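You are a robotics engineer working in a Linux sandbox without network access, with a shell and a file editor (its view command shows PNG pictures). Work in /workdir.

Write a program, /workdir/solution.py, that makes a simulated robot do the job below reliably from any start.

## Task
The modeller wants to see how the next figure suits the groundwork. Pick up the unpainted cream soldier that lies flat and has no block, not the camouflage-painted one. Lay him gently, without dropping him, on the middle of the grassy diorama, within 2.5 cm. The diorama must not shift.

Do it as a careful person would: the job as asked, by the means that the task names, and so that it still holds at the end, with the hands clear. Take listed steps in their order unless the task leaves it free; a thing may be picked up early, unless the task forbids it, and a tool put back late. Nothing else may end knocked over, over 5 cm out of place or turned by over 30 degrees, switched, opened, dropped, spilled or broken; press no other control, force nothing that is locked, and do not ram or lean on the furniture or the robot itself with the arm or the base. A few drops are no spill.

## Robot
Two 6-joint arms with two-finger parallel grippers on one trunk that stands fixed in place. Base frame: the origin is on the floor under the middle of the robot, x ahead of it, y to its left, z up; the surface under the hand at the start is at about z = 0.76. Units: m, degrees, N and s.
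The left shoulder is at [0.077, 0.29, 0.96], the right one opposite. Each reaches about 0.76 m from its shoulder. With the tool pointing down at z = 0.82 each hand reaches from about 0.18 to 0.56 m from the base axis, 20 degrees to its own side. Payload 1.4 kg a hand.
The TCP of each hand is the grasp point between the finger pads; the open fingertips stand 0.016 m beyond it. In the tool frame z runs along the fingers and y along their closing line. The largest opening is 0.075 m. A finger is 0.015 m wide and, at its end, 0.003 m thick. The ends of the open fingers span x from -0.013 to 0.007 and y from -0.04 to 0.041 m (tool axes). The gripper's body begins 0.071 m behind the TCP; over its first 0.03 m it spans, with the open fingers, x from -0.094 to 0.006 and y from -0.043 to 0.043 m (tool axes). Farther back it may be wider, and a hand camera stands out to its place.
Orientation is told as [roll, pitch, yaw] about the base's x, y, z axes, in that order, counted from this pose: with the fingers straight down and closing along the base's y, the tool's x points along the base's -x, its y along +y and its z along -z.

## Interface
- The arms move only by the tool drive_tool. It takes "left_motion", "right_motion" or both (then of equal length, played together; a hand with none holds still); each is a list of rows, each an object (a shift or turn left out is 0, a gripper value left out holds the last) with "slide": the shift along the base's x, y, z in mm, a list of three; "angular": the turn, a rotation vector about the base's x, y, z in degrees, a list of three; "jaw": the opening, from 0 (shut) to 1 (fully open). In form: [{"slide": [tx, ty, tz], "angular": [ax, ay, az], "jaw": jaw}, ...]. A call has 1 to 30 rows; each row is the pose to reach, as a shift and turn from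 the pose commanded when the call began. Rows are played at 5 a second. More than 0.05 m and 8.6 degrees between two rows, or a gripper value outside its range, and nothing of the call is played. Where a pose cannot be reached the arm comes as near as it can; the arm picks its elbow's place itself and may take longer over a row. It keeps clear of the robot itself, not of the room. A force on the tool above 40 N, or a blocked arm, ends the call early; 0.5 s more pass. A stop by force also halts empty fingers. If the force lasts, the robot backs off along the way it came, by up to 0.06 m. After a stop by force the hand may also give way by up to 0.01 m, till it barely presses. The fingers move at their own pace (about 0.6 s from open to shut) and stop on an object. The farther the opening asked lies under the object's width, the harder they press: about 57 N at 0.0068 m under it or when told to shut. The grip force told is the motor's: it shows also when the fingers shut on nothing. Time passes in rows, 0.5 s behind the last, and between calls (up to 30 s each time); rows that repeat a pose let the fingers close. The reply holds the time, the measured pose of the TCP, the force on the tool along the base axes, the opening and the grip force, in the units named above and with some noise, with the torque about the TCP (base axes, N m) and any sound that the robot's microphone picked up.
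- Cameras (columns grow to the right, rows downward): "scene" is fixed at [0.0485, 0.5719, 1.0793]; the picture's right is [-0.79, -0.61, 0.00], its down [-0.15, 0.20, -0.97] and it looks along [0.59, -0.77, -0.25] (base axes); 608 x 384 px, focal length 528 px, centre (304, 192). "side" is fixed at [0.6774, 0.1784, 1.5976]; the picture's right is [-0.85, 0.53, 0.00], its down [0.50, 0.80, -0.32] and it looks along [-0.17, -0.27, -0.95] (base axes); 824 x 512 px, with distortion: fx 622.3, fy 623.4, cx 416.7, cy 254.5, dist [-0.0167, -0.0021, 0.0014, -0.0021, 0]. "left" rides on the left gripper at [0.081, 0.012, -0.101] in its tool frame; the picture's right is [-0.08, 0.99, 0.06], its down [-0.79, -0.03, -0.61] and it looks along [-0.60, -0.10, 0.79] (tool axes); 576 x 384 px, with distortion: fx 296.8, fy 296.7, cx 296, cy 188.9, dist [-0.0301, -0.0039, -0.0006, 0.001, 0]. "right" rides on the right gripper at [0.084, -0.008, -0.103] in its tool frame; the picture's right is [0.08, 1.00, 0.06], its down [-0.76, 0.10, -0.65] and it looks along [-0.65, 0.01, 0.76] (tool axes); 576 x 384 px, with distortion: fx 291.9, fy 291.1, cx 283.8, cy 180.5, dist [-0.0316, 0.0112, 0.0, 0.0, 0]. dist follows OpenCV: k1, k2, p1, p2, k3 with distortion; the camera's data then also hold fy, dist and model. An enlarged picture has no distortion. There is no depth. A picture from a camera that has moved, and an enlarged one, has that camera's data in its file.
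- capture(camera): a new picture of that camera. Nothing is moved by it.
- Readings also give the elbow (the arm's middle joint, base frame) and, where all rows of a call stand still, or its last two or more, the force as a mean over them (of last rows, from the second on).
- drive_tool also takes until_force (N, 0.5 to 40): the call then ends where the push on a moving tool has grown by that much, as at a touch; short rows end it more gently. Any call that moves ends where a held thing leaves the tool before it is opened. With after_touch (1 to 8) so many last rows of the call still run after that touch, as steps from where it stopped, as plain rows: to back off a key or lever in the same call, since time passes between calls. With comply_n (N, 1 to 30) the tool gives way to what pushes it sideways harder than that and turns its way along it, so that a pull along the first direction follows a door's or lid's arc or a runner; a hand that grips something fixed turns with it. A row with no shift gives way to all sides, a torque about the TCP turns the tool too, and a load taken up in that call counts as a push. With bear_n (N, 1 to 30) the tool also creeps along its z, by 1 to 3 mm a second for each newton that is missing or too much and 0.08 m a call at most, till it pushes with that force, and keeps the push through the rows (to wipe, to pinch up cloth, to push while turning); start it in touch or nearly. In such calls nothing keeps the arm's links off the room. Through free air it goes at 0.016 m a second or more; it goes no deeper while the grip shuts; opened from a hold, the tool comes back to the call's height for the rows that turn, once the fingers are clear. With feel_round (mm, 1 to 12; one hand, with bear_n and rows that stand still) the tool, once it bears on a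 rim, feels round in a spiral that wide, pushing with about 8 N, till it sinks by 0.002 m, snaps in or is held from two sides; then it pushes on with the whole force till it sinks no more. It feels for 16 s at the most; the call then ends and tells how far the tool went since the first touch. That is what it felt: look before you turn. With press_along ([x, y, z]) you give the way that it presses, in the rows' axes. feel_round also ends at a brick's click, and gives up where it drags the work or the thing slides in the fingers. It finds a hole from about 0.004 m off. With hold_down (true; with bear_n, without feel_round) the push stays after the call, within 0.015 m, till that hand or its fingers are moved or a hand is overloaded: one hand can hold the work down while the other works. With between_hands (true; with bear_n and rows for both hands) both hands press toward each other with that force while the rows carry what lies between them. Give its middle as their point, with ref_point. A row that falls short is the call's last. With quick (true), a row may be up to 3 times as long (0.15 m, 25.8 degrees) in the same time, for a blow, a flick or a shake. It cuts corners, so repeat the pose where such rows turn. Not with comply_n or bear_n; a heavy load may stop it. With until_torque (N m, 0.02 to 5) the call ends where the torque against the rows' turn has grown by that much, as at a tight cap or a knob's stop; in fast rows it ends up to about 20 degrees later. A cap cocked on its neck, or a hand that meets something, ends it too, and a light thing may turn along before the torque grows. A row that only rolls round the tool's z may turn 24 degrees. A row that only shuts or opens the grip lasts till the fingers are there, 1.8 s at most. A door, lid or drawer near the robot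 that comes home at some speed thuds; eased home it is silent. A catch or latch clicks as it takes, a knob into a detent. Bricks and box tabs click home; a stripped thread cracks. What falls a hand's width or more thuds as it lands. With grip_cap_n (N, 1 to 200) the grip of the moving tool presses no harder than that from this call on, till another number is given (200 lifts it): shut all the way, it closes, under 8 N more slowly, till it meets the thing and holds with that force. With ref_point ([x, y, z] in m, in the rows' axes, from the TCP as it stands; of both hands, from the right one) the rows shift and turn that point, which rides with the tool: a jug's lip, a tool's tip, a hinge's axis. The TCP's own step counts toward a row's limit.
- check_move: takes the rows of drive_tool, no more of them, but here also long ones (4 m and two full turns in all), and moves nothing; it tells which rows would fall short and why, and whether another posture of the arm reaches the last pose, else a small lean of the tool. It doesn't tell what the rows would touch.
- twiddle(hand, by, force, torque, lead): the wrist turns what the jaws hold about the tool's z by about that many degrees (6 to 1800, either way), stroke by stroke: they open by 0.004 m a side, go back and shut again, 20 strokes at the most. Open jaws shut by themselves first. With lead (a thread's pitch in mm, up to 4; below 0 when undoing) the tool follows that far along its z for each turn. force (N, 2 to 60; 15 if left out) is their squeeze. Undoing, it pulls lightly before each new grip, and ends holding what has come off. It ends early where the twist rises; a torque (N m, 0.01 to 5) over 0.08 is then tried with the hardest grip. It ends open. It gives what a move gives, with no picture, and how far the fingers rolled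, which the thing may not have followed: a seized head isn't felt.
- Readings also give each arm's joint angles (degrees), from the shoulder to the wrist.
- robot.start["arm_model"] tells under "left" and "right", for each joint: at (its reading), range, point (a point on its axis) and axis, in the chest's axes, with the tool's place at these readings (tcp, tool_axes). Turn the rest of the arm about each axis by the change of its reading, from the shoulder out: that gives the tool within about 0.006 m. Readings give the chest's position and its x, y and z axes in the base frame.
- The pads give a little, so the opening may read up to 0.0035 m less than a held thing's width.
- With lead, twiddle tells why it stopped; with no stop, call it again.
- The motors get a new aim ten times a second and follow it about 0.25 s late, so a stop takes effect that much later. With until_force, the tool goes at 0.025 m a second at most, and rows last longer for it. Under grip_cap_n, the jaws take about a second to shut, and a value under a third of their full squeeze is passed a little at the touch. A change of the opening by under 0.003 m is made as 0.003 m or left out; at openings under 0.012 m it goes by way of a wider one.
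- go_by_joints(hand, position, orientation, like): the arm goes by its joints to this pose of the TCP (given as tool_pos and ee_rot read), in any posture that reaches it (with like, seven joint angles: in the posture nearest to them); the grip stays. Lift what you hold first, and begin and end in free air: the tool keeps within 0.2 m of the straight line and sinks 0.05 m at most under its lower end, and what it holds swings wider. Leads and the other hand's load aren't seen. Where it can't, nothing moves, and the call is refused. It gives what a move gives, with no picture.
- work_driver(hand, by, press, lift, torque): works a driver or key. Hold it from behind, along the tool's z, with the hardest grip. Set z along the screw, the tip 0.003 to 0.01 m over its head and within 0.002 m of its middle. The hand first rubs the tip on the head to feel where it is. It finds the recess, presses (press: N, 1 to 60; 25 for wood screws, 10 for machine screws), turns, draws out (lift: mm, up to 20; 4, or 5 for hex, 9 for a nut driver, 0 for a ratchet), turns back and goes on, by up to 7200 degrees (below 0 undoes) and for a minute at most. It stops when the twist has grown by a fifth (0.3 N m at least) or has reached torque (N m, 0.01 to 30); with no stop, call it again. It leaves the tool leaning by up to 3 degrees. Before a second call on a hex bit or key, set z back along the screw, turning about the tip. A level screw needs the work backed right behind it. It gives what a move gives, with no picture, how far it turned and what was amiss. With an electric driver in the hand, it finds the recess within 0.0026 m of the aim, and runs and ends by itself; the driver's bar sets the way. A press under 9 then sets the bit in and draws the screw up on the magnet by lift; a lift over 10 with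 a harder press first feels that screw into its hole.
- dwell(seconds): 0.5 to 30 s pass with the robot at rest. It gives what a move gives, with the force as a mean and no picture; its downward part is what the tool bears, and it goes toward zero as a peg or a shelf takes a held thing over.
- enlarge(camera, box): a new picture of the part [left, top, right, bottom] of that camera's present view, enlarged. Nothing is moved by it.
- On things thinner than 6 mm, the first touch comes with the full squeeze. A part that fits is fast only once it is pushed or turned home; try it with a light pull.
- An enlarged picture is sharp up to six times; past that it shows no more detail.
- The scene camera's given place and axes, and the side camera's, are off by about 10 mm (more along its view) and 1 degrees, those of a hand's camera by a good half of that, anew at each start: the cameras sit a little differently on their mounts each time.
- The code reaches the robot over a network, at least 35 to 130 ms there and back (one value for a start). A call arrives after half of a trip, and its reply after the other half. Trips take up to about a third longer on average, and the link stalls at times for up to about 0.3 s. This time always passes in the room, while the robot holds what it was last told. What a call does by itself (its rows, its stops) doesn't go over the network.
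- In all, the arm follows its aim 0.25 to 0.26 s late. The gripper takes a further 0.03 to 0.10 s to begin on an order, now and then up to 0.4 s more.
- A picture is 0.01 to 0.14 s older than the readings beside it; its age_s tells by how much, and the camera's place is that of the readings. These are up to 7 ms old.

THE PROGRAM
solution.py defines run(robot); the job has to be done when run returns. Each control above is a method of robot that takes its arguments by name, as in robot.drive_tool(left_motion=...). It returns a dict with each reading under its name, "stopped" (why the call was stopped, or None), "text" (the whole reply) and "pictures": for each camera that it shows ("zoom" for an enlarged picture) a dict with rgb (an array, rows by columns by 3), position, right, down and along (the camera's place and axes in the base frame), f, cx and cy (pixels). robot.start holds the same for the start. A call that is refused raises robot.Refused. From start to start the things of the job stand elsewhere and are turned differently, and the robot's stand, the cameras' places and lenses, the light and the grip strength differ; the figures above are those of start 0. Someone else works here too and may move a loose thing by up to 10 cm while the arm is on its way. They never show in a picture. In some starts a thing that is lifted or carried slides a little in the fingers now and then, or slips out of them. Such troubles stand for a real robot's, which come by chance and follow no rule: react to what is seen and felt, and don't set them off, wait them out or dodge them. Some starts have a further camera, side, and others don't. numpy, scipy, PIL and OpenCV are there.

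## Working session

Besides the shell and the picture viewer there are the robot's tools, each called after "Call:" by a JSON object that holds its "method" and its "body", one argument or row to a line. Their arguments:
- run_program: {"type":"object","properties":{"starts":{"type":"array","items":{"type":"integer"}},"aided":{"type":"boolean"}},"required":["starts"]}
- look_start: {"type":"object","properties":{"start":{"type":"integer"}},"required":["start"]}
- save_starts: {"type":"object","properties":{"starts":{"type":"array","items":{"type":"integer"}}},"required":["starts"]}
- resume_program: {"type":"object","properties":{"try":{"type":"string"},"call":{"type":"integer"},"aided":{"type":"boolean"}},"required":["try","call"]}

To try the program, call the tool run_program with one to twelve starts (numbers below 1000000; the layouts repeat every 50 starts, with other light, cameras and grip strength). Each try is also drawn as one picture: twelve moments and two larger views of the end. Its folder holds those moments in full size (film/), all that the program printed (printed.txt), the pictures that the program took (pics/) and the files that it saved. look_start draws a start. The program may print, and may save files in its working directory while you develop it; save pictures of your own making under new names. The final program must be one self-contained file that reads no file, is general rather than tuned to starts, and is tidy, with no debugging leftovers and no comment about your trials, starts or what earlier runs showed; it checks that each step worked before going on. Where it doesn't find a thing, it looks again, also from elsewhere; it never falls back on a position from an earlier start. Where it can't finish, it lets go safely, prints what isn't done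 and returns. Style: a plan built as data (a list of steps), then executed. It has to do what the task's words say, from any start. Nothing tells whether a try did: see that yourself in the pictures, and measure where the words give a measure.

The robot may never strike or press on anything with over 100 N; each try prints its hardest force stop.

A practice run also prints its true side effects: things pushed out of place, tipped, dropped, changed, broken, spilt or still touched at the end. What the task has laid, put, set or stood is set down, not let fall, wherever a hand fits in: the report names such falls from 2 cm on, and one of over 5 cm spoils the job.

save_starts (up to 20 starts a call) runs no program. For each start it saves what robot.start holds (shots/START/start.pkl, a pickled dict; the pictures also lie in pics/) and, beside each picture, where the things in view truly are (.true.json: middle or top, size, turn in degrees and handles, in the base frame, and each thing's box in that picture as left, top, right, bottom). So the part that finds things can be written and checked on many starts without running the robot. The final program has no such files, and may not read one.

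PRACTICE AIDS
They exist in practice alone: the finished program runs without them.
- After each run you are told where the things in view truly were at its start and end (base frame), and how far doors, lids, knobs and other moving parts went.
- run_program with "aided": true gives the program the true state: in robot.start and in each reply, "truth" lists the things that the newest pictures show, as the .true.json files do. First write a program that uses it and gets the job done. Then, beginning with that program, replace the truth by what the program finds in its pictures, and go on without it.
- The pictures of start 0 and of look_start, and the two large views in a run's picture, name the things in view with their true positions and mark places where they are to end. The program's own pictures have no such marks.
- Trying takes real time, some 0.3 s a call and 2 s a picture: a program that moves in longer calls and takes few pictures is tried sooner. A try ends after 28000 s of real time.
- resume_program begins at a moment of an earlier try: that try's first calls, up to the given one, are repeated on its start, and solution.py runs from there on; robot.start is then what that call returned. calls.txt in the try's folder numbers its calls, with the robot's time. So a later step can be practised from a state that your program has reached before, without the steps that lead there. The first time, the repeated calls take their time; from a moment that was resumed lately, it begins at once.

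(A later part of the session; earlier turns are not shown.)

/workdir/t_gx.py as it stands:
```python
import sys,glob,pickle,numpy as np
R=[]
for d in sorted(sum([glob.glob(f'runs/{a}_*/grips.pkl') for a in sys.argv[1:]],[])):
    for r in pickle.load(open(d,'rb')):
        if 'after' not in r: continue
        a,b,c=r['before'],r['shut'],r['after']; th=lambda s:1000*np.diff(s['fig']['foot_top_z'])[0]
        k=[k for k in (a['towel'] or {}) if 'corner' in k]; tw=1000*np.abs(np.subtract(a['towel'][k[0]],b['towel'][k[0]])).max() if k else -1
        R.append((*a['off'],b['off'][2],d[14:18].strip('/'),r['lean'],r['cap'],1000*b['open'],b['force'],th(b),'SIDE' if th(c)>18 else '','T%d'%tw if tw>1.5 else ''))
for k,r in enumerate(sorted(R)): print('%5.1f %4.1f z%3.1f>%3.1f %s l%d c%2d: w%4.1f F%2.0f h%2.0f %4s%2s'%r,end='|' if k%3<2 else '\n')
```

Call:
{"method": "run_program", "body": {
  "starts": [403,408,412,429,425],
  "aided": true
}}

```text
start 403: the program ran to its end; ended at 510 s after 416 calls; force stops 0; side effects: none; picture: runs/021_start403/film.png
truly, at the start (base frame, m): unpainted figurine middle [0.538, -0.043, 0.775], turned -81.0 degrees; grassy diorama middle [0.526, 0.217, 0.778], turned 10.0 degrees; red round paint brush middle [0.46, 0.344, 0.77], turned 7.0 degrees; blue mop dusting brush middle [0.457, 0.369, 0.771], turned 6.0 degrees; black flat pigment brush middle [0.455, 0.394, 0.77], turned 5.0 degrees; water warmer switch middle [0.476, -0.464, 0.789], turned to -7.0 degrees (shut -7.0, open 7.0); decal water dish middle [0.456, -0.356, 0.78], turned -64.0 degrees; yellow liner brush middle [0.419, 0.448, 0.769], turned -18.0 degrees; water warmer middle [0.527, -0.483, 0.777], turned -84.0 degrees; blue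 paper towel middle [0.541, 0.001, 0.77], its own corners [[0.389, 0.262, 0.77], [0.446, -0.287, 0.77], [0.677, -0.262, 0.77], [0.648, 0.29, 0.77]], 100% lying open; rinsing jar middle [0.631, 0.43, 0.802], turned -44.0 degrees; green craft mat middle [0.616, 0.036, 0.768], turned -84.0 degrees; softener cap middle [0.711, 0.16, 0.818], turned -81.0 degrees; dark earth jar lid middle [0.687, 0.088, 0.807], turned -77.0 degrees; decal softener bottle middle [0.711, 0.16, 0.796], turned -81.0 degrees; right turret hatch middle [0.523, 0.57, 0.836], turned to -0.0 degrees (shut 0.0, open 110.0)
truly, at the end (base frame, m): unpainted figurine middle [0.55, -0.022, 0.775], turned -127.0 degrees; grassy diorama middle [0.526, 0.217, 0.778], turned 10.0 degrees; blue paper towel middle [0.541, 0.009, 0.772], its own corners [[0.389, 0.262, 0.77], [0.44, -0.267, 0.77], [0.671, -0.251, 0.77], [0.648, 0.29, 0.77]], 98% lying open; camouflaged figurine middle [0.626, -0.045, 0.802], turned -125.0 degrees; green craft mat middle [0.616, 0.036, 0.768], turned -84.0 degrees; sand decal sheet middle [0.537, -0.122, 0.771], its own corners [[0.466, -0.071, 0.771], [0.474, -0.178, 0.771], [0.61, -0.169, 0.771], [0.604, -0.077, 0.773]], 100% lying open; green decal sheet middle [0.565, -0.132, 0.772], its own corners [[0.487, -0.074, 0.772], [0.495, -0.199, 0.772], [0.644, -0.189, 0.771], [0.635, -0.064, 0.777]], 100% lying open; rust jar lid middle [0.69, 0.002, 0.807], turned -82.0 degrees; rust pigment jar middle [0.691, 0.002, 0.786], turned -82.0 degrees; dry mud jar lid middle [0.69, 0.041, 0.807], turned -87.0 degrees; dry mud pigment jar middle [0.691, 0.042, 0.786], turned -87.0 degrees; tank crew box middle [0.708, -0.086, 0.825], turned -99.0 degrees; dark earth jar lid middle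 [0.687, 0.088, 0.807], turned -77.0 degrees; tank crew box lid middle [0.706, -0.085, 0.88], turned to -0.0 degrees (shut 0.0, open 170.0); dark earth pigment jar middle [0.689, 0.089, 0.786], turned -77.0 degrees; softener cap middle [0.711, 0.16, 0.818], turned -81.0 degrees
truly, parts that move: water warmer switch turns from -7 (shut) to 7 (open) degrees: -7 at the start, -7 to -7 on the way, -7 at the end; right turret hatch turns from 0 (shut) to 110 (open) degrees: -0 at the start, -0 to -0 on the way, -0 at the end; tank crew box lid turns from 0 (shut) to 170 (open) degrees: -0 at the start, -0 to -0 on the way, -0 at the end
The count 15 cpu 66

start 408: the program ran to its end; ended at 306 s after 250 calls; force stops 1, the hardest at 40 N; side effects: shop towel is still touched; picture: runs/021_start408/film.png
truly, at the start (base frame, m): unpainted figurine middle [0.526, -0.189, 0.767], turned -90.0 degrees; grassy diorama middle [0.47, 0.06, 0.769], turned -94.0 degrees; water warmer switch middle [0.399, -0.595, 0.78], turned to -7.0 degrees (shut -7.0, open 7.0); water warmer middle [0.446, -0.622, 0.768], turned -93.0 degrees; decal water dish middle [0.447, -0.489, 0.772], turned -61.0 degrees; mixing cup middle [0.536, -0.533, 0.777], turned -39.0 degrees; red round paint brush middle [0.509, 0.206, 0.761], turned -2.0 degrees; square beech plinth middle [0.4, -0.773, 0.769], turned -38.0 degrees; blue mop dusting brush middle [0.514, 0.249, 0.763], turned -12.0 degrees; wooden stirrer middle [0.58, -0.503, 0.759], turned -77.0 degrees; blue paper towel middle [0.535, -0.146, 0.762], its own corners [[0.425, 0.136, 0.762], [0.397, -0.415, 0.762], [0.628, -0.427, 0.762], [0.685, 0.123, 0.762]], 100% lying open; black flat pigment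 brush middle [0.538, 0.281, 0.762], turned -10.0 degrees; yellow liner brush middle [0.506, 0.345, 0.761], turned -28.0 degrees; sanding block middle [0.403, -0.875, 0.773], turned -3.0 degrees; sand decal sheet middle [0.51, -0.282, 0.762], its own corners [[0.447, -0.224, 0.762], [0.441, -0.331, 0.762], [0.578, -0.338, 0.762], [0.583, -0.246, 0.762]], 100% lying open; green craft mat middle [0.615, -0.124, 0.76], turned -93.0 degrees
truly, at the end (base frame, m): unpainted figurine middle [0.53, -0.175, 0.767], turned -40.0 degrees; grassy diorama middle [0.47, 0.061, 0.769], turned -94.0 degrees; blue paper towel middle [0.534, -0.141, 0.763], its own corners [[0.425, 0.136, 0.762], [0.391, -0.402, 0.762], [0.621, -0.42, 0.762], [0.686, 0.123, 0.762]], 99% lying open; camouflaged figurine middle [0.607, -0.207, 0.793], turned -126.0 degrees; green craft mat middle [0.615, -0.123, 0.76], turned -93.0 degrees; sand decal sheet middle [0.507, -0.272, 0.763], its own corners [[0.445, -0.213, 0.768], [0.437, -0.319, 0.762], [0.573, -0.329, 0.762], [0.58, -0.238, 0.762]], 100% lying open; green decal sheet middle [0.532, -0.285, 0.763], its own corners [[0.463, -0.215, 0.766], [0.453, -0.341, 0.763], [0.602, -0.353, 0.763], [0.612, -0.227, 0.763]], 100% lying open; rust pigment jar middle [0.684, -0.168, 0.778], turned -91.0 degrees; rust jar lid middle [0.682, -0.168, 0.798], turned -91.0 degrees; dry mud pigment jar middle [0.69, -0.129, 0.778], turned -96.0 degrees; dry mud jar lid middle [0.689, -0.129, 0.798], turned -96.0 degrees; dark earth pigment jar middle [0.695, -0.082, 0.778], turned -86.0 degrees; dark earth jar lid middle [0.693, -0.082, 0.798], turned -86.0 degrees; tank crew box middle [0.686, -0.257, 0.817], turned -108.0 degrees; tank crew box lid middle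 [0.685, -0.257, 0.873], turned to -0.0 degrees (shut 0.0, open 170.0); decal softener bottle middle [0.728, -0.015, 0.787], turned -90.0 degrees
truly, parts that move: water warmer switch turns from -7 (shut) to 7 (open) degrees: -7 at the start, -7 to -7 on the way, -7 at the end; right turret hatch turns from 0 (shut) to 110 (open) degrees: -0 at the start, -0 to -0 on the way, -0 at the end; tank turret turns from 0 (shut) to 90 (open) degrees: -0 at the start, -0 to -0 on the way, -0 at the end; tank crew box lid turns from 0 (shut) to 170 (open) degrees: -0 at the start, -0 to -0 on the way, -0 at the end
Could stopped in row 1 (right hand): the force on the tool passed its limit at 40 N (the readings are from aft
The count 9 cpu 39

start 412: the program ran to its end; ended at 458 s after 378 calls; force stops 0; side effects: none; picture: runs/021_start412/film.png
truly, at the start (base frame, m): unpainted figurine middle [0.541, -0.13, 0.759], turned -92.0 degrees; grassy diorama middle [0.546, 0.099, 0.762], turned -16.0 degrees; sand decal sheet middle [0.522, -0.222, 0.754], its own corners [[0.461, -0.162, 0.754], [0.451, -0.268, 0.754], [0.588, -0.28, 0.754], [0.596, -0.189, 0.754]], 100% lying open; green decal sheet middle [0.549, -0.236, 0.755], its own corners [[0.48, -0.167, 0.756], [0.469, -0.292, 0.756], [0.618, -0.305, 0.755], [0.629, -0.18, 0.755]], 100% lying open; blue paper towel middle [0.552, -0.087, 0.754], its own corners [[0.452, 0.198, 0.754], [0.404, -0.351, 0.754], [0.635, -0.372, 0.754], [0.712, 0.176, 0.754]], 100% lying open; decal water dish middle [0.399, -0.423, 0.764], turned -104.0 degrees; camouflaged figurine middle [0.624, -0.158, 0.785], turned -134.0 degrees; green craft mat middle [0.632, -0.068, 0.752], turned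 -95.0 degrees; tank crew box lid middle [0.698, -0.203, 0.869], turned to -0.0 degrees (shut 0.0, open 170.0); mixing cup middle [0.534, -0.445, 0.769], turned -52.0 degrees; tank crew box middle [0.699, -0.204, 0.812], turned -110.0 degrees; rust jar lid middle [0.698, -0.115, 0.79], turned -93.0 degrees; rust pigment jar middle [0.7, -0.115, 0.77], turned -93.0 degrees; dry mud jar lid middle [0.706, -0.076, 0.79], turned -98.0 degrees; wooden stirrer middle [0.601, -0.448, 0.751], turned -83.0 degrees; dry mud pigment jar middle [0.707, -0.076, 0.77], turned -98.0 degrees
truly, at the end (base frame, m): unpainted figurine middle [0.55, -0.129, 0.758], turned -55.0 degrees; grassy diorama middle [0.546, 0.099, 0.762], turned -16.0 degrees; blue paper towel middle [0.552, -0.087, 0.754], its own corners [[0.452, 0.198, 0.754], [0.404, -0.351, 0.754], [0.635, -0.372, 0.754], [0.712, 0.176, 0.754]], 100% lying open; camouflaged figurine middle [0.624, -0.158, 0.785], turned -134.0 degrees; green craft mat middle [0.632, -0.068, 0.752], turned -95.0 degrees; sand decal sheet middle [0.522, -0.222, 0.754], its own corners [[0.461, -0.162, 0.754], [0.451, -0.268, 0.754], [0.588, -0.28, 0.754], [0.596, -0.189, 0.754]], 100% lying open; green decal sheet middle [0.549, -0.236, 0.755], its own corners [[0.48, -0.166, 0.756], [0.469, -0.292, 0.756], [0.618, -0.305, 0.755], [0.629, -0.179, 0.755]], 100% lying open; rust jar lid middle [0.698, -0.115, 0.79], turned -93.0 degrees; rust pigment jar middle [0.7, -0.115, 0.77], turned -93.0 degrees; dry mud jar lid middle [0.706, -0.076, 0.79], turned -98.0 degrees; dry mud pigment jar middle [0.707, -0.076, 0.77], turned -98.0 degrees; tank crew box middle [0.699, -0.204, 0.812], turned -110.0 degrees; tank crew box lid middle [0.698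, -0.203, 0.869], turned to -0.0 degrees (shut 0.0, open 170.0); dark earth jar lid middle [0.712, -0.029, 0.79], turned -88.0 degrees; dark earth pigment jar middle [0.714, -0.029, 0.77], turned -88.0 degrees; softener cap middle [0.75, 0.037, 0.802], turned -92.0 degrees
truly, parts that move: tank crew box lid turns from 0 (shut) to 170 (open) degrees: -0 at the start, -0 to -0 on the way, -0 at the end; right turret hatch turns from 0 (shut) to 110 (open) degrees: -0 at the start, -0 to -0 on the way, -0 at the end
The count 15 cpu 55

start 429: the program ran to its end; ended at 461 s after 377 calls; force stops 0; side effects: none; picture: runs/021_start429/film.png
truly, at the start (base frame, m): unpainted figurine middle [0.535, -0.14, 0.771], turned -87.0 degrees; grassy diorama middle [0.518, 0.099, 0.773], turned -1.0 degrees; decal water dish middle [0.399, -0.444, 0.776], turned -130.0 degrees; water warmer switch middle [0.427, -0.552, 0.784], turned to -7.0 degrees (shut -7.0, open 7.0); water warmer middle [0.476, -0.577, 0.772], turned -90.0 degrees; red round paint brush middle [0.499, 0.253, 0.765], turned 0.0 degrees; mixing cup middle [0.537, -0.479, 0.781], turned -33.0 degrees; blue mop dusting brush middle [0.5, 0.278, 0.767], turned 0.0 degrees; black flat pigment brush middle [0.55, 0.301, 0.766], turned 2.0 degrees; yellow liner brush middle [0.527, 0.334, 0.765], turned -2.0 degrees; blue paper towel middle [0.543, -0.097, 0.766], its own corners [[0.419, 0.179, 0.766], [0.417, -0.373, 0.766], [0.649, -0.374, 0.766], [0.68, 0.178, 0.766]], 100% lying open; square beech plinth middle [0.509, -0.721, 0.773], turned -46.0 degrees; sand decal sheet middle [0.524, -0.234, 0.766], its own corners [[0.458, -0.179, 0.766], [0.457, -0.286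, 0.766], [0.594, -0.287, 0.766], [0.595, -0.195, 0.766]], 100% lying open; green decal sheet middle [0.552, -0.246, 0.766], its own corners [[0.478, -0.182, 0.767], [0.477, -0.308, 0.767], [0.626, -0.309, 0.767], [0.627, -0.183, 0.767]], 100% lying open; wooden stirrer middle [0.634, -0.456, 0.763], turned -46.0 degrees; green craft mat middle [0.621, -0.071, 0.764], turned -90.0 degrees
truly, at the end (base frame, m): unpainted figurine middle [0.567, -0.149, 0.77], turned -18.0 degrees; grassy diorama middle [0.518, 0.099, 0.773], turned -1.0 degrees; camouflaged figurine middle [0.619, -0.161, 0.797], turned -129.0 degrees; blue paper towel middle [0.542, -0.097, 0.766], its own corners [[0.419, 0.179, 0.766], [0.417, -0.372, 0.766], [0.648, -0.372, 0.766], [0.68, 0.178, 0.766]], 100% lying open; green craft mat middle [0.621, -0.071, 0.764], turned -90.0 degrees; white plastic offcut middle [0.658, -0.158, 0.766], turned -82.0 degrees; sand decal sheet middle [0.523, -0.233, 0.766], its own corners [[0.456, -0.178, 0.766], [0.456, -0.285, 0.766], [0.593, -0.285, 0.766], [0.593, -0.193, 0.766]], 100% lying open; green decal sheet middle [0.551, -0.244, 0.766], its own corners [[0.477, -0.181, 0.768], [0.476, -0.306, 0.767], [0.625, -0.307, 0.767], [0.626, -0.181, 0.767]], 100% lying open; rust jar lid middle [0.69, -0.113, 0.802], turned -88.0 degrees; rust pigment jar middle [0.692, -0.113, 0.782], turned -88.0 degrees; dry mud jar lid middle [0.695, -0.073, 0.802], turned -93.0 degrees; tank crew box middle [0.699, -0.202, 0.822], turned -105.0 degrees; dry mud pigment jar middle [0.696, -0.073, 0.782], turned -93.0 degrees; tank crew box lid middle [0.697, -0.201, 0.879], turned to -0.0 degrees (shut 0.0, open 170.0); dark earth jar lid middle [0.697, -0.026, 0.802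], turned -83.0 degrees; dark earth pigment jar middle [0.699, -0.026, 0.782], turned -83.0 degrees
truly, parts that move: water warmer switch turns from -7 (shut) to 7 (open) degrees: -7 at the start, -7 to -7 on the way, -7 at the end; right turret hatch turns from 0 (shut) to 110 (open) degrees: -0 at the start, -0 to -0 on the way, -0 at the end; tank crew box lid turns from 0 (shut) to 170 (open) degrees: -0 at the start, -0 to -0 on the way, -0 at the end; tank turret turns from 0 (shut) to 90 (open) degrees: -0 at the start, -0 to -0 on the way, -0 at the end
The count 15 cpu 61

start 425: the program ran to its end; ended at 476 s after 387 calls; force stops 0; side effects: none; picture: runs/021_start425/film.png
truly, at the start (base frame, m): unpainted figurine middle [0.574, -0.04, 0.766], turned -84.0 degrees; grassy diorama middle [0.537, 0.21, 0.769], turned 94.0 degrees; water warmer switch middle [0.492, -0.457, 0.78], turned to -7.0 degrees (shut -7.0, open 7.0); red round paint brush middle [0.514, 0.35, 0.761], turned 4.0 degrees; blue mop dusting brush middle [0.512, 0.375, 0.763], turned 3.0 degrees; black flat pigment brush middle [0.511, 0.4, 0.761], turned 2.0 degrees; yellow liner brush middle [0.509, 0.425, 0.76], turned 3.0 degrees; water warmer middle [0.543, -0.479, 0.768], turned -87.0 degrees; decal water dish middle [0.541, -0.359, 0.772], turned -44.0 degrees; blue paper towel middle [0.579, 0.004, 0.761], its own corners [[0.439, 0.272, 0.761], [0.471, -0.279, 0.761], [0.702, -0.266, 0.761], [0.699, 0.287, 0.761]], 100% lying open; square beech plinth middle [0.513, -0.641, 0.769], turned -132.0 degrees; right turret hatch middle [0.489, 0.573, 0.827], turned to -0.0 degrees (shut 0.0, open 110.0); green craft mat middle [0.655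, 0.035, 0.76], turned -87.0 degrees; mixing cup middle [0.635, -0.324, 0.776], turned -82.0 degrees; tank turret middle [0.496, 0.589, 0.815], turned to -0.0 degrees (shut 0.0, open 90.0); model tank middle [0.496, 0.588, 0.78], turned -10.0 degrees
truly, at the end (base frame, m): unpainted figurine middle [0.58, -0.007, 0.766], turned -135.0 degrees; grassy diorama middle [0.537, 0.21, 0.769], turned 94.0 degrees; blue paper towel middle [0.579, 0.004, 0.761], its own corners [[0.439, 0.272, 0.761], [0.471, -0.279, 0.761], [0.702, -0.265, 0.761], [0.699, 0.287, 0.761]], 100% lying open; camouflaged figurine middle [0.661, -0.056, 0.793], turned -126.0 degrees; green craft mat middle [0.655, 0.035, 0.76], turned -87.0 degrees; sand decal sheet middle [0.569, -0.134, 0.762], its own corners [[0.499, -0.083, 0.762], [0.505, -0.19, 0.762], [0.642, -0.182, 0.762], [0.637, -0.09, 0.762]], 100% lying open; rust jar lid middle [0.727, -0.002, 0.798], turned -85.0 degrees; rust pigment jar middle [0.729, -0.002, 0.778], turned -85.0 degrees; green decal sheet middle [0.597, -0.144, 0.762], its own corners [[0.52, -0.085, 0.763], [0.527, -0.21, 0.763], [0.676, -0.202, 0.763], [0.669, -0.076, 0.763]], 100% lying open; dry mud jar lid middle [0.729, 0.037, 0.798], turned -90.0 degrees; dry mud pigment jar middle [0.731, 0.037, 0.778], turned -90.0 degrees; dark earth jar lid middle [0.729, 0.084, 0.798], turned -80.0 degrees; tank crew box middle [0.741, -0.09, 0.818], turned -101.0 degrees; dark earth pigment jar middle [0.73, 0.085, 0.778], turned -80.0 degrees; tank crew box lid middle [0.74, -0.09, 0.874], turned to -0.0 degrees (shut 0.0, open 170.0); softener cap middle [0.756, 0.155, 0.809], turned -84.0 degrees
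truly, parts that move: water warmer switch turns from -7 (shut) to 7 (open) degrees: -7 at the start, -7 to -7 on the way, -7 at the end; right turret hatch turns from 0 (shut) to 110 (open) degrees: -0 at the start, -0 to -0 on the way, -0 at the end; tank turret turns from 0 (shut) to 90 (open) degrees: -0 at the start, -0 to -0 on the way, -0 at the end; tank crew box lid turns from 0 (shut) to 170 (open) degrees: -0 at the start, -0 to -0 on the way, -0 at the end
The count 15 cpu 57
```

```bash
cd /workdir && python t_gx.py 021
```

```text
  0.4  4.2 z2.4>2.9 403 l36 c15: w13.7 F14 h11       |  1.0  2.6 z2.9>6.8 403 l36 c15: w 0.0 F40 h12       |  1.7  2.8 z3.5>0.3 429 l36 c15: w14.3 F11 h11       
  3.1 -0.8 z2.4>1.0 425 l39 c15: w13.9 F13 h12       |  3.7  1.6 z2.6>2.8 408 l28 c 6: w13.9 F 6 h11       |  4.0  0.4 z3.4>3.3 412 l39 c 6: w10.6 F21 h18       
  4.1 -0.6 z2.4>1.0 429 l36 c 6: w14.5 F 6 h12       |  4.3 -1.7 z2.9>2.7 408 l28 c 6: w13.7 F 7 h11       |  4.4  1.3 z2.7>5.0 425 l39 c 6: w10.0 F21 h12       
  4.5 -2.1 z4.0>2.2 412 l39 c 6: w13.8 F 6 h11       |  4.6  2.4 z3.1>5.1 425 l39 c 6: w10.7 F21 h19       |  4.7  0.1 z3.2>2.7 412 l39 c 6: w14.1 F 7 h11       
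  4.9  1.4 z4.0>2.4 425 l39 c 6: w15.1 F 8 h12       |  5.1  1.0 z3.3>2.2 412 l39 c 6: w13.8 F 6 h11       |  5.1  2.5 z2.6>3.1 429 l36 c 6: w13.9 F 6 h10       
  5.3  1.7 z3.4>3.5 425 l39 c15: w13.9 F14 h12       |  5.3  2.1 z4.1>1.8 425 l39 c15: w13.8 F15 h10       |  5.4 -0.1 z3.1>5.1 403 l36 c15: w10.9 F26 h18       
  5.6 -1.1 z4.3>2.9 429 l36 c 6: w13.0 F10 h11       |  5.7  1.7 z2.7>2.5 429 l36 c15: w13.2 F14 h11       |  5.7 -2.9 z3.2>2.1 408 l28 c15: w13.7 F16 h18       
  5.9 -0.7 z3.7>1.9 425 l39 c 6: w13.9 F 5 h10       |  6.0  0.2 z3.7>1.9 412 l39 c 6: w13.8 F 6 h11       |  6.2  2.0 z3.1>0.7 403 l36 c15: w14.9 F11 h12       
  6.3  2.4 z3.1>1.9 429 l36 c15: w13.2 F12 h11       |  6.8 -0.5 z3.0>2.5 412 l39 c 6: w13.4 F 7 h11       |  6.8 -0.8 z2.9>1.2 425 l39 c15: w13.7 F10 h10       
  7.1  1.8 z3.9>2.1 412 l39 c15: w13.8 F10 h11       |  7.3 -0.7 z3.6>2.9 408 l28 c 6: w13.4 F 6 h19       |  8.3 -0.5 z3.8>3.0 403 l36 c 6: w10.6 F 7 h11     T2
  8.5  1.4 z3.6>2.2 425 l39 c15: w13.8 F10 h11       |  8.6  2.4 z4.6>5.3 408 l28 c 6: w12.7 F 4 h20 SIDET3|  8.7  0.9 z3.9>3.0 429 l36 c15: w12.6 F12 h15       
  8.8  1.6 z2.6>1.2 429 l36 c15: w13.9 F10 h11       |  9.0  2.2 z3.0>2.3 412 l39 c 6: w12.8 F 6 h11       |  9.0 -1.6 z3.0>0.8 403 l36 c15: w14.9 F10 h12       
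  9.0 -1.3 z3.3>2.3 408 l28 c 6: w13.2 F 6 h12       |  9.0 -0.3 z2.4>2.4 412 l39 c15: w12.2 F14 h17       |  9.2  1.7 z3.0>1.8 425 l39 c15: w13.7 F10 h11       
  9.2  1.5 z3.8>0.8 425 l39 c15: w13.5 F15 h12       |  9.2 -0.3 z3.1>2.3 403 l36 c 6: w13.9 F10 h14       |  9.4 -4.2 z3.0>2.3 425 l39 c15: w12.9 F14 h12       
  9.5 -1.3 z3.5>0.5 403 l36 c15: w14.9 F11 h13       |  9.5  0.6 z3.3>2.1 412 l39 c15: w11.8 F10 h20       |  9.8 -1.5 z4.1>2.0 425 l39 c 6: w12.7 F 8 h15       
 10.0 -0.6 z3.8>2.3 403 l36 c 6: w13.2 F 7 h14     T2| 10.1 -0.7 z3.0>2.4 403 l36 c 6: w13.5 F 7 h13       | 10.1  1.4 z2.6>2.7 429 l36 c15: w12.6 F11 h18       
 10.2  0.3 z3.0>1.9 412 l39 c 6: w12.8 F 6 h11       | 10.2 -1.5 z3.8>3.9 429 l36 c 6: w13.0 F 6 h20       | 10.2  0.4 z3.0>1.9 403 l36 c 6: w13.9 F 6 h12       
 10.9 -2.5 z3.5>2.9 408 l28 c 6: w12.5 F 9 h16       | 10.9  0.1 z3.3>3.3 408 l28 c 6: w12.5 F10 h21       | 11.0 -0.3 z4.2>5.1 408 l28 c 6: w12.5 F 9 h24     T2
 11.2  0.0 z3.1>1.2 429 l36 c15: w12.6 F12 h17       | 11.2 -1.4 z3.3>2.7 429 l36 c15: w12.2 F12 h13       | 11.3 -1.2 z3.1>3.0 425 l39 c 6: w12.7 F 4 h10       
 11.4 -3.1 z3.9>4.3 429 l36 c 6: w12.0 F 4 h17       | 11.5 -0.7 z3.9>1.1 429 l36 c 6: w12.6 F 5 h11       | 11.5 -1.3 z2.5>2.6 429 l36 c 6: w13.4 F 7 h15       
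 11.5  1.7 z3.5>3.0 412 l39 c 6: w12.5 F 9 h11       | 12.0 -1.7 z3.1>1.7 403 l36 c 6: w13.7 F 5 h12       | 12.0 -1.1 z3.7>0.9 403 l36 c15: w13.8 F14 h11       
 12.1  0.5 z4.3>1.0 403 l36 c 6: w14.7 F 6 h12       | 12.2  1.6 z3.6>4.0 412 l39 c15: w10.9 F12 h15       | 12.3  0.9 z2.7>0.7 403 l36 c 6: w13.7 F 4 h12       
 12.4 -2.5 z3.5>1.8 425 l39 c15: w12.9 F15 h11       | 13.3  1.7 z3.3>2.5 412 l39 c15: w12.8 F12 h16       | 13.8 -0.6 z3.0>2.0 412 l39 c 6: w12.8 F10 h14       
```

```bash
cd /workdir && ls && cat mk.sh && wc -l src/*.py && cat src/a_head.py src/b_view.py
```

```text
all.pkl
collect.py
common.py
debug_tail.py
dev.py
ed.py
exp_base.py
free_tail.py
grip_tail.py
kin.py
mk.sh
mkset.py
pics
rep.py
runs
scatter_tail.py
set.pkl
shots
slip_tail.py
solution.py
src
src_018
start0
t_ba.py
t_calls.py
t_cmd.py
t_creep.py
t_crop.py
t_desc.py
t_dio.py
t_free.py
t_fric.py
t_fric2.py
t_gap.py
t_grips.py
t_gx.py
t_held.py
t_ik.py
t_jerk.py
t_pics.py
t_route.py
t_shape.py
t_show.py
t_sol.py
t_surv.py
t_ties.py
t_touch.py
tips.py
touch_tail.py
v
#!/bin/bash
cd /workdir; cat src/*.py > dev.py
if [ "$1" = final ]; then grep -v '#DBG' dev.py > solution.py; else cat dev.py debug_tail.py > solution.py; fi
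echo 'def print(*a): pass
__all__ = [n for n in dir() if n != "print" and n[0] != "_"]' >> dev.py
python -c "import solution"
  155 src/a_head.py
  228 src/b_view.py
   67 src/c_find.py
   94 src/d_soldier.py
   62 src/e_route.py
  116 src/f_hand.py
  256 src/g_job.py
  978 total
"""Lay the unpainted soldier on the middle of the grassy diorama.

The arms' readings are centimetres and degrees off, so every hand camera is
first matched to its own fingertips, and all pictures are tied together by what
they show of the bench. The plan is a list of steps; each step checks its result.
"""
from dataclasses import dataclass, replace
from typing import Callable

import cv2
import numpy as np
from scipy import ndimage, optimize
from scipy.spatial.transform import Rotation

HANDS = ("right", "left")
SIDE = {"left": 1.0, "right": -1.0}
OTHER = {"left": "right", "right": "left"}
UP = np.array([0.0, 0.0, 1.0])
POINTING_DOWN = np.diag([-1.0, 1.0, -1.0])
JOINTS = [0, 1, 3, 4, 5, 6]              # the third reading is no real joint
LEAST_ELBOW = 36.0                       # a straighter elbow is hard to steer
EASY_ELBOW = 62.0                        # from this bend on the arm moves without jerks
FULL_OPENING = 0.075
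TIP = np.array([0.004, 0.0, 0.016])      # camera-side corner of the fingertips, tool axes
FRICTION = np.array([0.2, 0.68, 0.38, 0.3, 0.27, 0.35])       # degrees that each joint trails its command
DRIFT = 0.002                            # so far a sinking hand drifts away from its shoulder

BENCH_HEIGHT = 0.763                     # first guess, refined from the pictures
GRASS_HEIGHT = 0.013                     # the diorama's top over the bench
RIM_HEIGHT = 0.0095
DIORAMA_SIZE = (0.255, 0.182)
BODY_HEIGHT = 0.005                      # the lying soldier's outline over the surface
GRIP_HEIGHTS = np.array([0.0035, 0.005])  # TIP over the surface: any lower, the fingers drag what he lies on
TUFT_HEIGHT = 0.0015                     # he rests on the grass this far over its mean top
HOVER_HEIGHT = 0.038                     # low, so that a slip is no long fall
LEANS = (28, 32, 36, 39, 42)             # with much more, the hand camera would touch the bench
LEAN_COSTS = np.array([0, 2, 6, 11, 18])
GRIP_FORCE = 15
FINGER_BOX = [118, 80, 458, 307]         # the part of a hand camera's picture that shows the fingertips
LEAST_TIES = 15                          # marks that a view has to share with the others
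PATIENCE = 10                            # failed steps before giving up
LIKENESS = 0.7                           # how well the soldier's outline has to fit
ON_THE_MIDDLE = 0.021                    # the 2.5 cm asked for, less what the pictures may be off

# Hand poses as (x, y, z, yaw, lean). Each later pair is for looking again from elsewhere.
BARE_SPOTS = [{"left": (0.245, 0.20, 0.915, 0, -5), "right": (0.245, -0.20, 0.915, 0, -5)},
              {"left": (0.27, 0.30, 0.90, 0, -5), "right": (0.27, -0.10, 0.90, 0, -5)},
              {"left": (0.30, 0.12, 0.88, 0, -10), "right": (0.30, -0.28, 0.88, 0, -10)}]
LOOKOUTS = [{"left": (0.31, 0.20, 1.075, 0, 16), "right": (0.35, -0.13, 1.035, 0, 15)},
            {"left": (0.32, 0.14, 1.04, -20, 14), "right": (0.33, -0.24, 1.03, 15, 20)},
            {"left": (0.25, 0.24, 1.03, -10, 12), "right": (0.25, -0.12, 1.00, 5, 6)}]

# The soldier on his back as strokes (start, end, radius) in mm: along him towards the head, and across.
STROKES = [((-28, -5.7), (0, -3.6), 2.4), ((-28, 5.5), (0, 2.2), 2.5),          # legs
           ((2, -1), (16, -0.5), 5.2), ((22, 0.6), (26, 0.8), 3.2),             # trunk and head
           ((-2, 6.8), (14, 5.3), 2.0),                                         # hanging arm
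           ((18, -4.5), (17.5, -13), 2.7), ((17.5, -13), (28, -19), 2.0)]       # raised arm


class StepFailed(Exception):
    """A step did not have the result that the next one needs."""


def turn(vector):
    return Rotation.from_rotvec(vector).as_matrix()


def turn_between(target, source):
    return Rotation.from_matrix(target @ np.swapaxes(source, -1, -2)).as_rotvec()


def tool_axes(yaw, lean):
    """Tool axes with a level closing line and the fingers leaning out towards yaw."""
    return Rotation.from_euler("ZY", np.stack(np.broadcast_arrays(yaw, -lean), axis=-1), degrees=True).as_matrix() @ POINTING_DOWN


def heading(vector):
    return np.degrees(np.arctan2(vector[1], vector[0]))


def towards(yaw):
    return np.array([np.cos(np.radians(yaw)), np.sin(np.radians(yaw)), 0.0])


def level_distance(here, there):
    return np.linalg.norm((here - there)[:2])


def read_pose(reading, hand):
    """The fingertips' place and the tool's axes as the motors tell them."""
    axes = Rotation.from_euler("xyz", reading[hand + "_ee_rot"], degrees=True).as_matrix() @ POINTING_DOWN
    return np.array(reading[hand + "_tool_pos"]) + axes @ TIP, axes


def read_joints(reading, hand):
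    return np.array(reading[hand + "_joint angles"])[JOINTS]


class Arm:
    """Kinematics of one arm, up to its fingertips."""

    ERRORS = 18

    def __init__(self, start, hand):
        model = start["arm_model"][hand]
        chest, chest_axes = np.array(start["chest position"]), np.array(start["chest axes"])
        self.at = np.array(model["at"])[JOINTS]
        self.limits = np.array(model["range"])[JOINTS]
        self.points = chest + np.array(model["point"])[JOINTS] @ chest_axes
        self.hinges = np.array(model["axis"])[JOINTS] @ chest_axes
        self.axes = (np.array(model["tool_axes"]) @ chest_axes).T
        self.tip = chest + np.array(model["tcp"]) @ chest_axes + self.axes @ TIP

    def forward(self, joints):
        """Fingertips, tool axes, and how both move with each joint (turn over shift). Takes many postures, too."""
        axes, shift, hinges, points = turn(np.zeros_like(joints[..., :3])), 0, [], []
        for hinge, point, angle in zip(self.hinges, self.points, np.radians(joints - self.at).T):
            hinges.append(axes @ hinge)
            points.append(axes @ point + shift)
            axes = axes @ turn(np.multiply.outer(angle, hinge))
            shift = points[-1] - axes @ point
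        tip = axes @ self.tip + shift
        jacobian = np.concatenate([hinges, np.cross(hinges, tip - np.array(points))], axis=-1)
        return tip, axes @ self.axes, np.moveaxis(jacobian, 0, -1)

    def solve(self, tip, axes, elbow=LEAST_ELBOW):
        """The joint angles that come nearest to a pose, and whether they reach it. Takes many poses, too."""
        low, high = self.limits[:, 0] + 3.0, self.limits[:, 1] - 3.0
        low[2] = elbow
        joints = np.clip(self.at, low, high) * np.ones_like(tip[..., :1])
        for _ in range(25):
            here, tool, jacobian = self.forward(joints)
            miss = np.concatenate([turn_between(axes, tool), tip - here], axis=-1)
            free = np.ones(joints.shape, bool)
            for _ in range(2):          # the second time without the joints that push against their limits
                back = np.swapaxes(jacobian, -1, -2) * free[..., None]
                normal = back @ np.swapaxes(back, -1, -2) + 1e-5 * np.eye(6)
                step = np.degrees(np.linalg.solve(normal, back @ miss[..., None])[..., 0])
                free = np.where(step > 0, joints < high, joints > low)
            joints = np.clip(joints + np.clip(step, -15, 15), low, high)
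        return joints, np.linalg.norm(miss, axis=-1) < 0.0005

    def error_modes(self, joints):
        """How the tool moves by one standard deviation of each joint's offset, its sag, and the mount."""
        _, axes, jacobian = self.forward(joints)
        lever = (jacobian[3:].T + np.cross(jacobian[:3].T, -0.13 * axes[:, 2]))[:, 2]
        mount = np.kron(np.diag([np.radians(0.7), 0.002]), axes)
        return np.hstack([jacobian * np.radians(1.5), jacobian * lever * np.radians([0, 3, 5, 15, 15, 0]), mount])

    def play_modes(self, joints):
        """The same for what changes from one move to the next: mostly the joints' play."""
        play = self.forward(joints)[2] * np.radians([0.6, 0.25, 0.25, 0.4, 0.4, 0.4])
        return np.linalg.cholesky(play @ play.T + np.diag([0.003 ** 2] * 3 + [0.001 ** 2] * 3))


def camera_axes(picture):
    return np.column_stack([picture["right"], picture["down"], picture["along"]])


def camera_matrix(picture):
    return np.array([[picture["f"], 0, picture["cx"]], [0, picture["f"], picture["cy"]], [0, 0, 1.0]])


def camera_offset(hand, shut, opened):
    """How far the hand camera sits from its told place (tool axes), from where the fingertips show."""
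    picture = opened["pictures"]["zoom"]
    before, after = (np.log(cv2.GaussianBlur(r["pictures"]["zoom"]["rgb"].astype(np.float32), (0, 0), 1) + 12)
                     for r in (shut, opened))
    change = after - before
    change -= np.median(change[:len(change) // 5], axis=(0, 1))
    changed = ndimage.binary_opening(np.linalg.norm(change, axis=2) > 0.35, np.ones((3, 3)))
    labels, _ = ndimage.label(changed)
    rows, columns = np.nonzero(changed & (np.bincount(labels.ravel()) > 1200)[labels])
    tip, axes = read_pose(opened, hand)
    camera = axes.T @ (picture["position"] - tip)
    to_tool = axes.T @ camera_axes(picture) @ np.linalg.inv(camera_matrix(picture))
    rays = np.column_stack([columns, rows, np.ones(len(rows))]) @ to_tool.T
    rays *= np.hypot(camera[0], camera[2]) / np.hypot(rays[:, 0], rays[:, 2])[:, None]
    outward = rays @ np.cross([0, 1, 0], -camera / np.linalg.norm(camera))
    half = opened[hand + "_opening"] / 2 + 0.001
    ends = []
    for side in (-1, 0, 1):
        finger = np.abs(rays[:, 1] + camera[1] - side * half) < half / 2
        if not finger.any():
            return None
        ends.append(rays[finger & (outward > outward[finger].max() - 0.0008)].mean(axis=0))
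    first, middle, last = ends
    offset = -(first + last) * half / (last[1] - first[1]) - camera
    crooked = max(np.linalg.norm(middle - (first + last) / 2), np.linalg.norm((last - first)[[0, 2]]) / 2)
    return offset if crooked < 0.002 and np.linalg.norm(offset) < 0.03 else None


class View:
    """One picture from a hand camera. Its twist is the turn and shift from the read pose to the true one."""

    def __init__(self, reading, hand, offset):
        picture = reading["pictures"]["zoom"]
        self.hand, self.rgb, self.matrix = hand, picture["rgb"], camera_matrix(picture)
        self.joints = read_joints(reading, hand)
        self.tip, self.tool = read_pose(reading, hand)
        self.boom = picture["position"] + self.tool @ offset - self.tip
        self.read_axes = camera_axes(picture)
        self.set_twist(np.zeros(6))
        self.clear = self.past_fingers(reading[hand + "_opening"])

    def set_twist(self, twist):
        self.twist = twist
        self.axes = turn(twist[:3]) @ self.read_axes
        self.position = self.tip + twist[3:] + turn(twist[:3]) @ self.boom

    def pixels(self, points):
        seen = (points - self.position) @ self.axes @ self.matrix.T
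        return seen[..., :2] / np.maximum(seen[..., 2:], 1e-3)

    def points(self, pixels, height):
        """Where the pixels' rays come down to that height."""
        rays = np.column_stack([pixels, np.ones(len(pixels))]) @ (self.axes @ np.linalg.inv(self.matrix)).T
        return self.position + rays * ((height - self.position[2]) / rays[:, 2])[:, None]

    def past_fingers(self, opening):
        """Mask of the pixels that the hand's own fingers leave free."""
        finger = np.array([[0.001, -0.001, 0.001], [0.001, 0.005, 0.001], [-0.014, -0.001, 0.001],
                           [0.003, -0.001, -0.07], [0.003, 0.034, -0.07], [-0.09, -0.001, -0.07]])
        clear = np.ones(self.rgb.shape[:2], np.uint8)
        for side in (-1, 1):
            corners = self.tip + ((finger + [0, opening / 2, 0]) * [1, side, 1]) @ self.tool.T
            cv2.fillConvexPoly(clear, cv2.convexHull(np.int32(self.pixels(corners))), 0)
        return clear

    def from_above(self, grid):
        """The picture redrawn on a level grid of points, and the mask of those that it shows."""
        pixels = self.pixels(grid).astype(np.float32)
        shown = cv2.remap(self.clear, pixels, None, cv2.INTER_NEAREST) > 0
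        return cv2.remap(self.rgb, pixels, None, cv2.INTER_LINEAR, borderMode=cv2.BORDER_REPLICATE), shown


def level_grid(low, high, height, step):
    """Points at one height; x grows with the column, y with the row."""
    x, y = np.meshgrid(np.arange(low[0], high[0], step), np.arange(low[1], high[1], step))
    return np.dstack([x, y, np.full_like(x, height)])


WORK_AREA = (np.array([0.26, -0.45]), np.array([0.84, 0.50]))


class Bench:
    """All views, tied together by the marks that they share; tells the bench's height and the arms' errors."""

    def __init__(self, arms):
        self.arms = arms
        self.views, self.ties = [], []
        self.unknowns = np.zeros(1 + 2 * Arm.ERRORS)
        self.diorama = self.pins = None

    @property
    def height(self):
        return BENCH_HEIGHT + 0.01 * self.unknowns[0]

    @staticmethod
    def arm_part(hand):
        first = 1 + HANDS.index(hand) * Arm.ERRORS
        return slice(first, first + Arm.ERRORS)

    def arm_twist(self, hand, joints):
        return self.arms[hand].error_modes(joints) @ self.unknowns[self.arm_part(hand)]

    def hand_twist(self, hand, joints):
        """The arm's twist, with the play that its latest view showed."""
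        latest = [view for view in self.views if view.hand == hand][-1:]
        return self.arm_twist(hand, joints) + sum(view.twist - self.arm_twist(hand, view.joints) for view in latest)

    def solve(self, hand, tip, axes):
        """The joint readings at which the hand truly has this pose (or poses), and whether the arm gets there."""
        arm = self.arms[hand]
        place = tip.reshape(-1, 3).mean(axis=0)
        typical = axes if axes.ndim == 2 else tool_axes(heading(place - arm.points[0]), LEANS[-1])
        twist = self.hand_twist(hand, arm.solve(place, typical)[0])
        return arm.solve(tip - twist[3:], turn(-twist[:3]) @ axes)

    def pin_diorama(self, diorama, view):
        """Fix the diorama to the view that shows it, so that it follows when that view is adjusted."""
        self.diorama = diorama
        self.pins = view, view.pixels(diorama.middle + np.outer([0, 0.1], towards(diorama.yaw)))

    def add(self, view):
        """Take a view in and return how many marks tie it to the others."""
        view.set_twist(self.arm_twist(view.hand, view.joints))
        self.unknowns = np.append(self.unknowns, np.zeros(6))
        view.modes = np.zeros((6, len(self.unknowns)))
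        view.modes[:, self.arm_part(view.hand)] = self.arms[view.hand].error_modes(view.joints)
        view.modes[:, -6:] = self.arms[view.hand].play_modes(view.joints)
        view.marks, view.looks = self.find_marks(view)
        ties = [tie for tie in (self.tie(view, other) for other in self.views) if tie]
        self.views.append(view)
        self.ties += ties
        before = view.twist #DBG
        if ties:
            self.adjust()
        print("   ties", view.hand, [len(tie[1]) for tie in ties], "surprise", np.degrees(view.twist - before)[:3].round(1), (1000 * (view.twist - before)[3:]).round(1)) #DBG
        return sum(len(tie[1]) for tie in ties)

    def find_marks(self, view):
        grid = level_grid(*WORK_AREA, self.height, 0.0005)
        image, shown = view.from_above(grid)
        away = grid - view.position
        shown &= np.hypot(away[..., 0], away[..., 1]) < -3.0 * away[..., 2]
        grey = cv2.pyrDown(cv2.cvtColor(image, cv2.COLOR_RGB2GRAY))
        mask = ndimage.binary_erosion(shown[::2, ::2], iterations=4).astype(np.uint8)
        sift = cv2.SIFT_create(contrastThreshold=0.012, enable_precise_upscale=True)
        spots = {key.pt: key for key in sift.detect(grey, mask)}
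        keys = sorted(spots.values(), key=lambda key: -key.response)[:2500]
        for key in keys:
            key.angle = 0
        if len(keys) < 8:
            return np.zeros((0, 2)), np.zeros((0, 128), np.float32)
        keys, looks = sift.compute(grey, keys)
        places = grid[0, 0] + 0.001 * np.array([(*key.pt, 0) for key in keys])
        return view.pixels(places), np.sqrt(looks / (looks.sum(axis=1, keepdims=True) + 1e-6))

    def tie(self, view, other):
        """The marks that two views share, as (view, its pixels, other, its pixels), or None."""
        if min(len(view.marks), len(other.marks)) < 8:
            return None
        here, there = (v.points(v.marks, self.height)[:, :2].astype(np.float32) for v in (view, other))
        unlike = 1 - view.looks @ other.looks.T
        unlike[np.hypot(here[:, :1] - there[:, 0], here[:, 1:] - there[:, 1]) > 0.11] = 1
        best, mine = unlike.argmin(axis=1), np.arange(len(here))
        nearest, second = np.partition(unlike, 1, axis=1)[:, :2].T
        mine = mine[(nearest < 0.72 * second) & (nearest < 0.15) & (unlike.argmin(axis=0)[best] == mine)]
        if len(mine) < 10:
            return None
        _, agree = cv2.findHomography(here[mine] * 1000, there[best[mine]] * 1000, cv2.RANSAC, 6.0)
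        mine = mine[agree.ravel() > 0]
        return (view, view.marks[mine], other, other.marks[best[mine]]) if len(mine) >= 10 else None

    def ground(self, points):
        """Height of the surface under each point, and how uneven it is there."""
        on_grass = self.diorama.depth(points) > 0 if self.diorama else np.zeros(points.shape[:-1], bool)
        return self.height + GRASS_HEIGHT * on_grass, np.where(on_grass, 0.003, 0.0015)

    def resting_height(self, point):
        ground = self.ground(point)[0]
        return ground + TUFT_HEIGHT * (ground > self.height)

    def landing(self, view, pixels, heights):
        """Where rays land, their slopes, and how the landing and the view's scale move with the unknowns."""
        modes = np.pad(view.modes, ((0, 0), (0, len(self.unknowns) - view.modes.shape[1])))
        modes[5, 0] = -0.01
        points = view.points(pixels, heights)
        rays = points - view.position
        slopes = rays[:, :2] / rays[:, 2:]
        slide = np.concatenate([np.tile(np.eye(2), (len(points), 1, 1)), -slopes[:, :, None]], axis=2)
        by_twist = np.concatenate([np.cross((points - view.tip)[:, None], slide), slide], axis=2)
        growth = np.r_[np.cross(view.boom, UP), UP] @ modes / (view.position[2] - self.height)
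        return points[:, :2], slopes, by_twist @ modes, growth

    def adjust(self):
        """Robust least squares: shared marks have to land on the same spot."""
        for tolerance in (40, 15, 6, 3, 2, 1.5, 1.5, 1.5):
            normal, pull = np.eye(len(self.unknowns)), -self.unknowns
            for view, pixels, other, other_pixels in self.ties:
                heights, uneven = self.ground(other.points(other_pixels, self.height + GRASS_HEIGHT))
                here, there = self.landing(view, pixels, heights), self.landing(other, other_pixels, heights)
                miss, parallax, change = (a - b for a, b in zip(here[:3], there[:3]))
                change -= miss[:, :, None] * (here[3] + there[3]) / 2       # a shrunken scene is no better fit
                parallax *= uneven[:, None]
                spread = 0.0007 ** 2 * np.eye(2) + parallax[:, :, None] * parallax[:, None]
                whiten = np.linalg.inv(np.linalg.cholesky(spread))
                miss, change = whiten @ miss[:, :, None], whiten @ change
                weight = min(1, 30 / len(miss)) / (1 + (miss ** 2).sum(axis=1, keepdims=True) / tolerance ** 2) ** 2
                weighted = (weight * change).reshape(-1, len(pull)).T
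                normal = normal + weighted @ change.reshape(-1, len(pull))
                pull = pull - weighted @ miss.ravel()
            self.unknowns = self.unknowns + np.linalg.solve(normal, pull)
            for view in self.views:
                view.set_twist(view.modes @ self.unknowns[:view.modes.shape[1]])
            if self.pins:
                view, pixels = self.pins
                middle, ahead = view.points(pixels, self.height + GRASS_HEIGHT)
                self.diorama = Diorama(middle, heading(ahead - middle))
```

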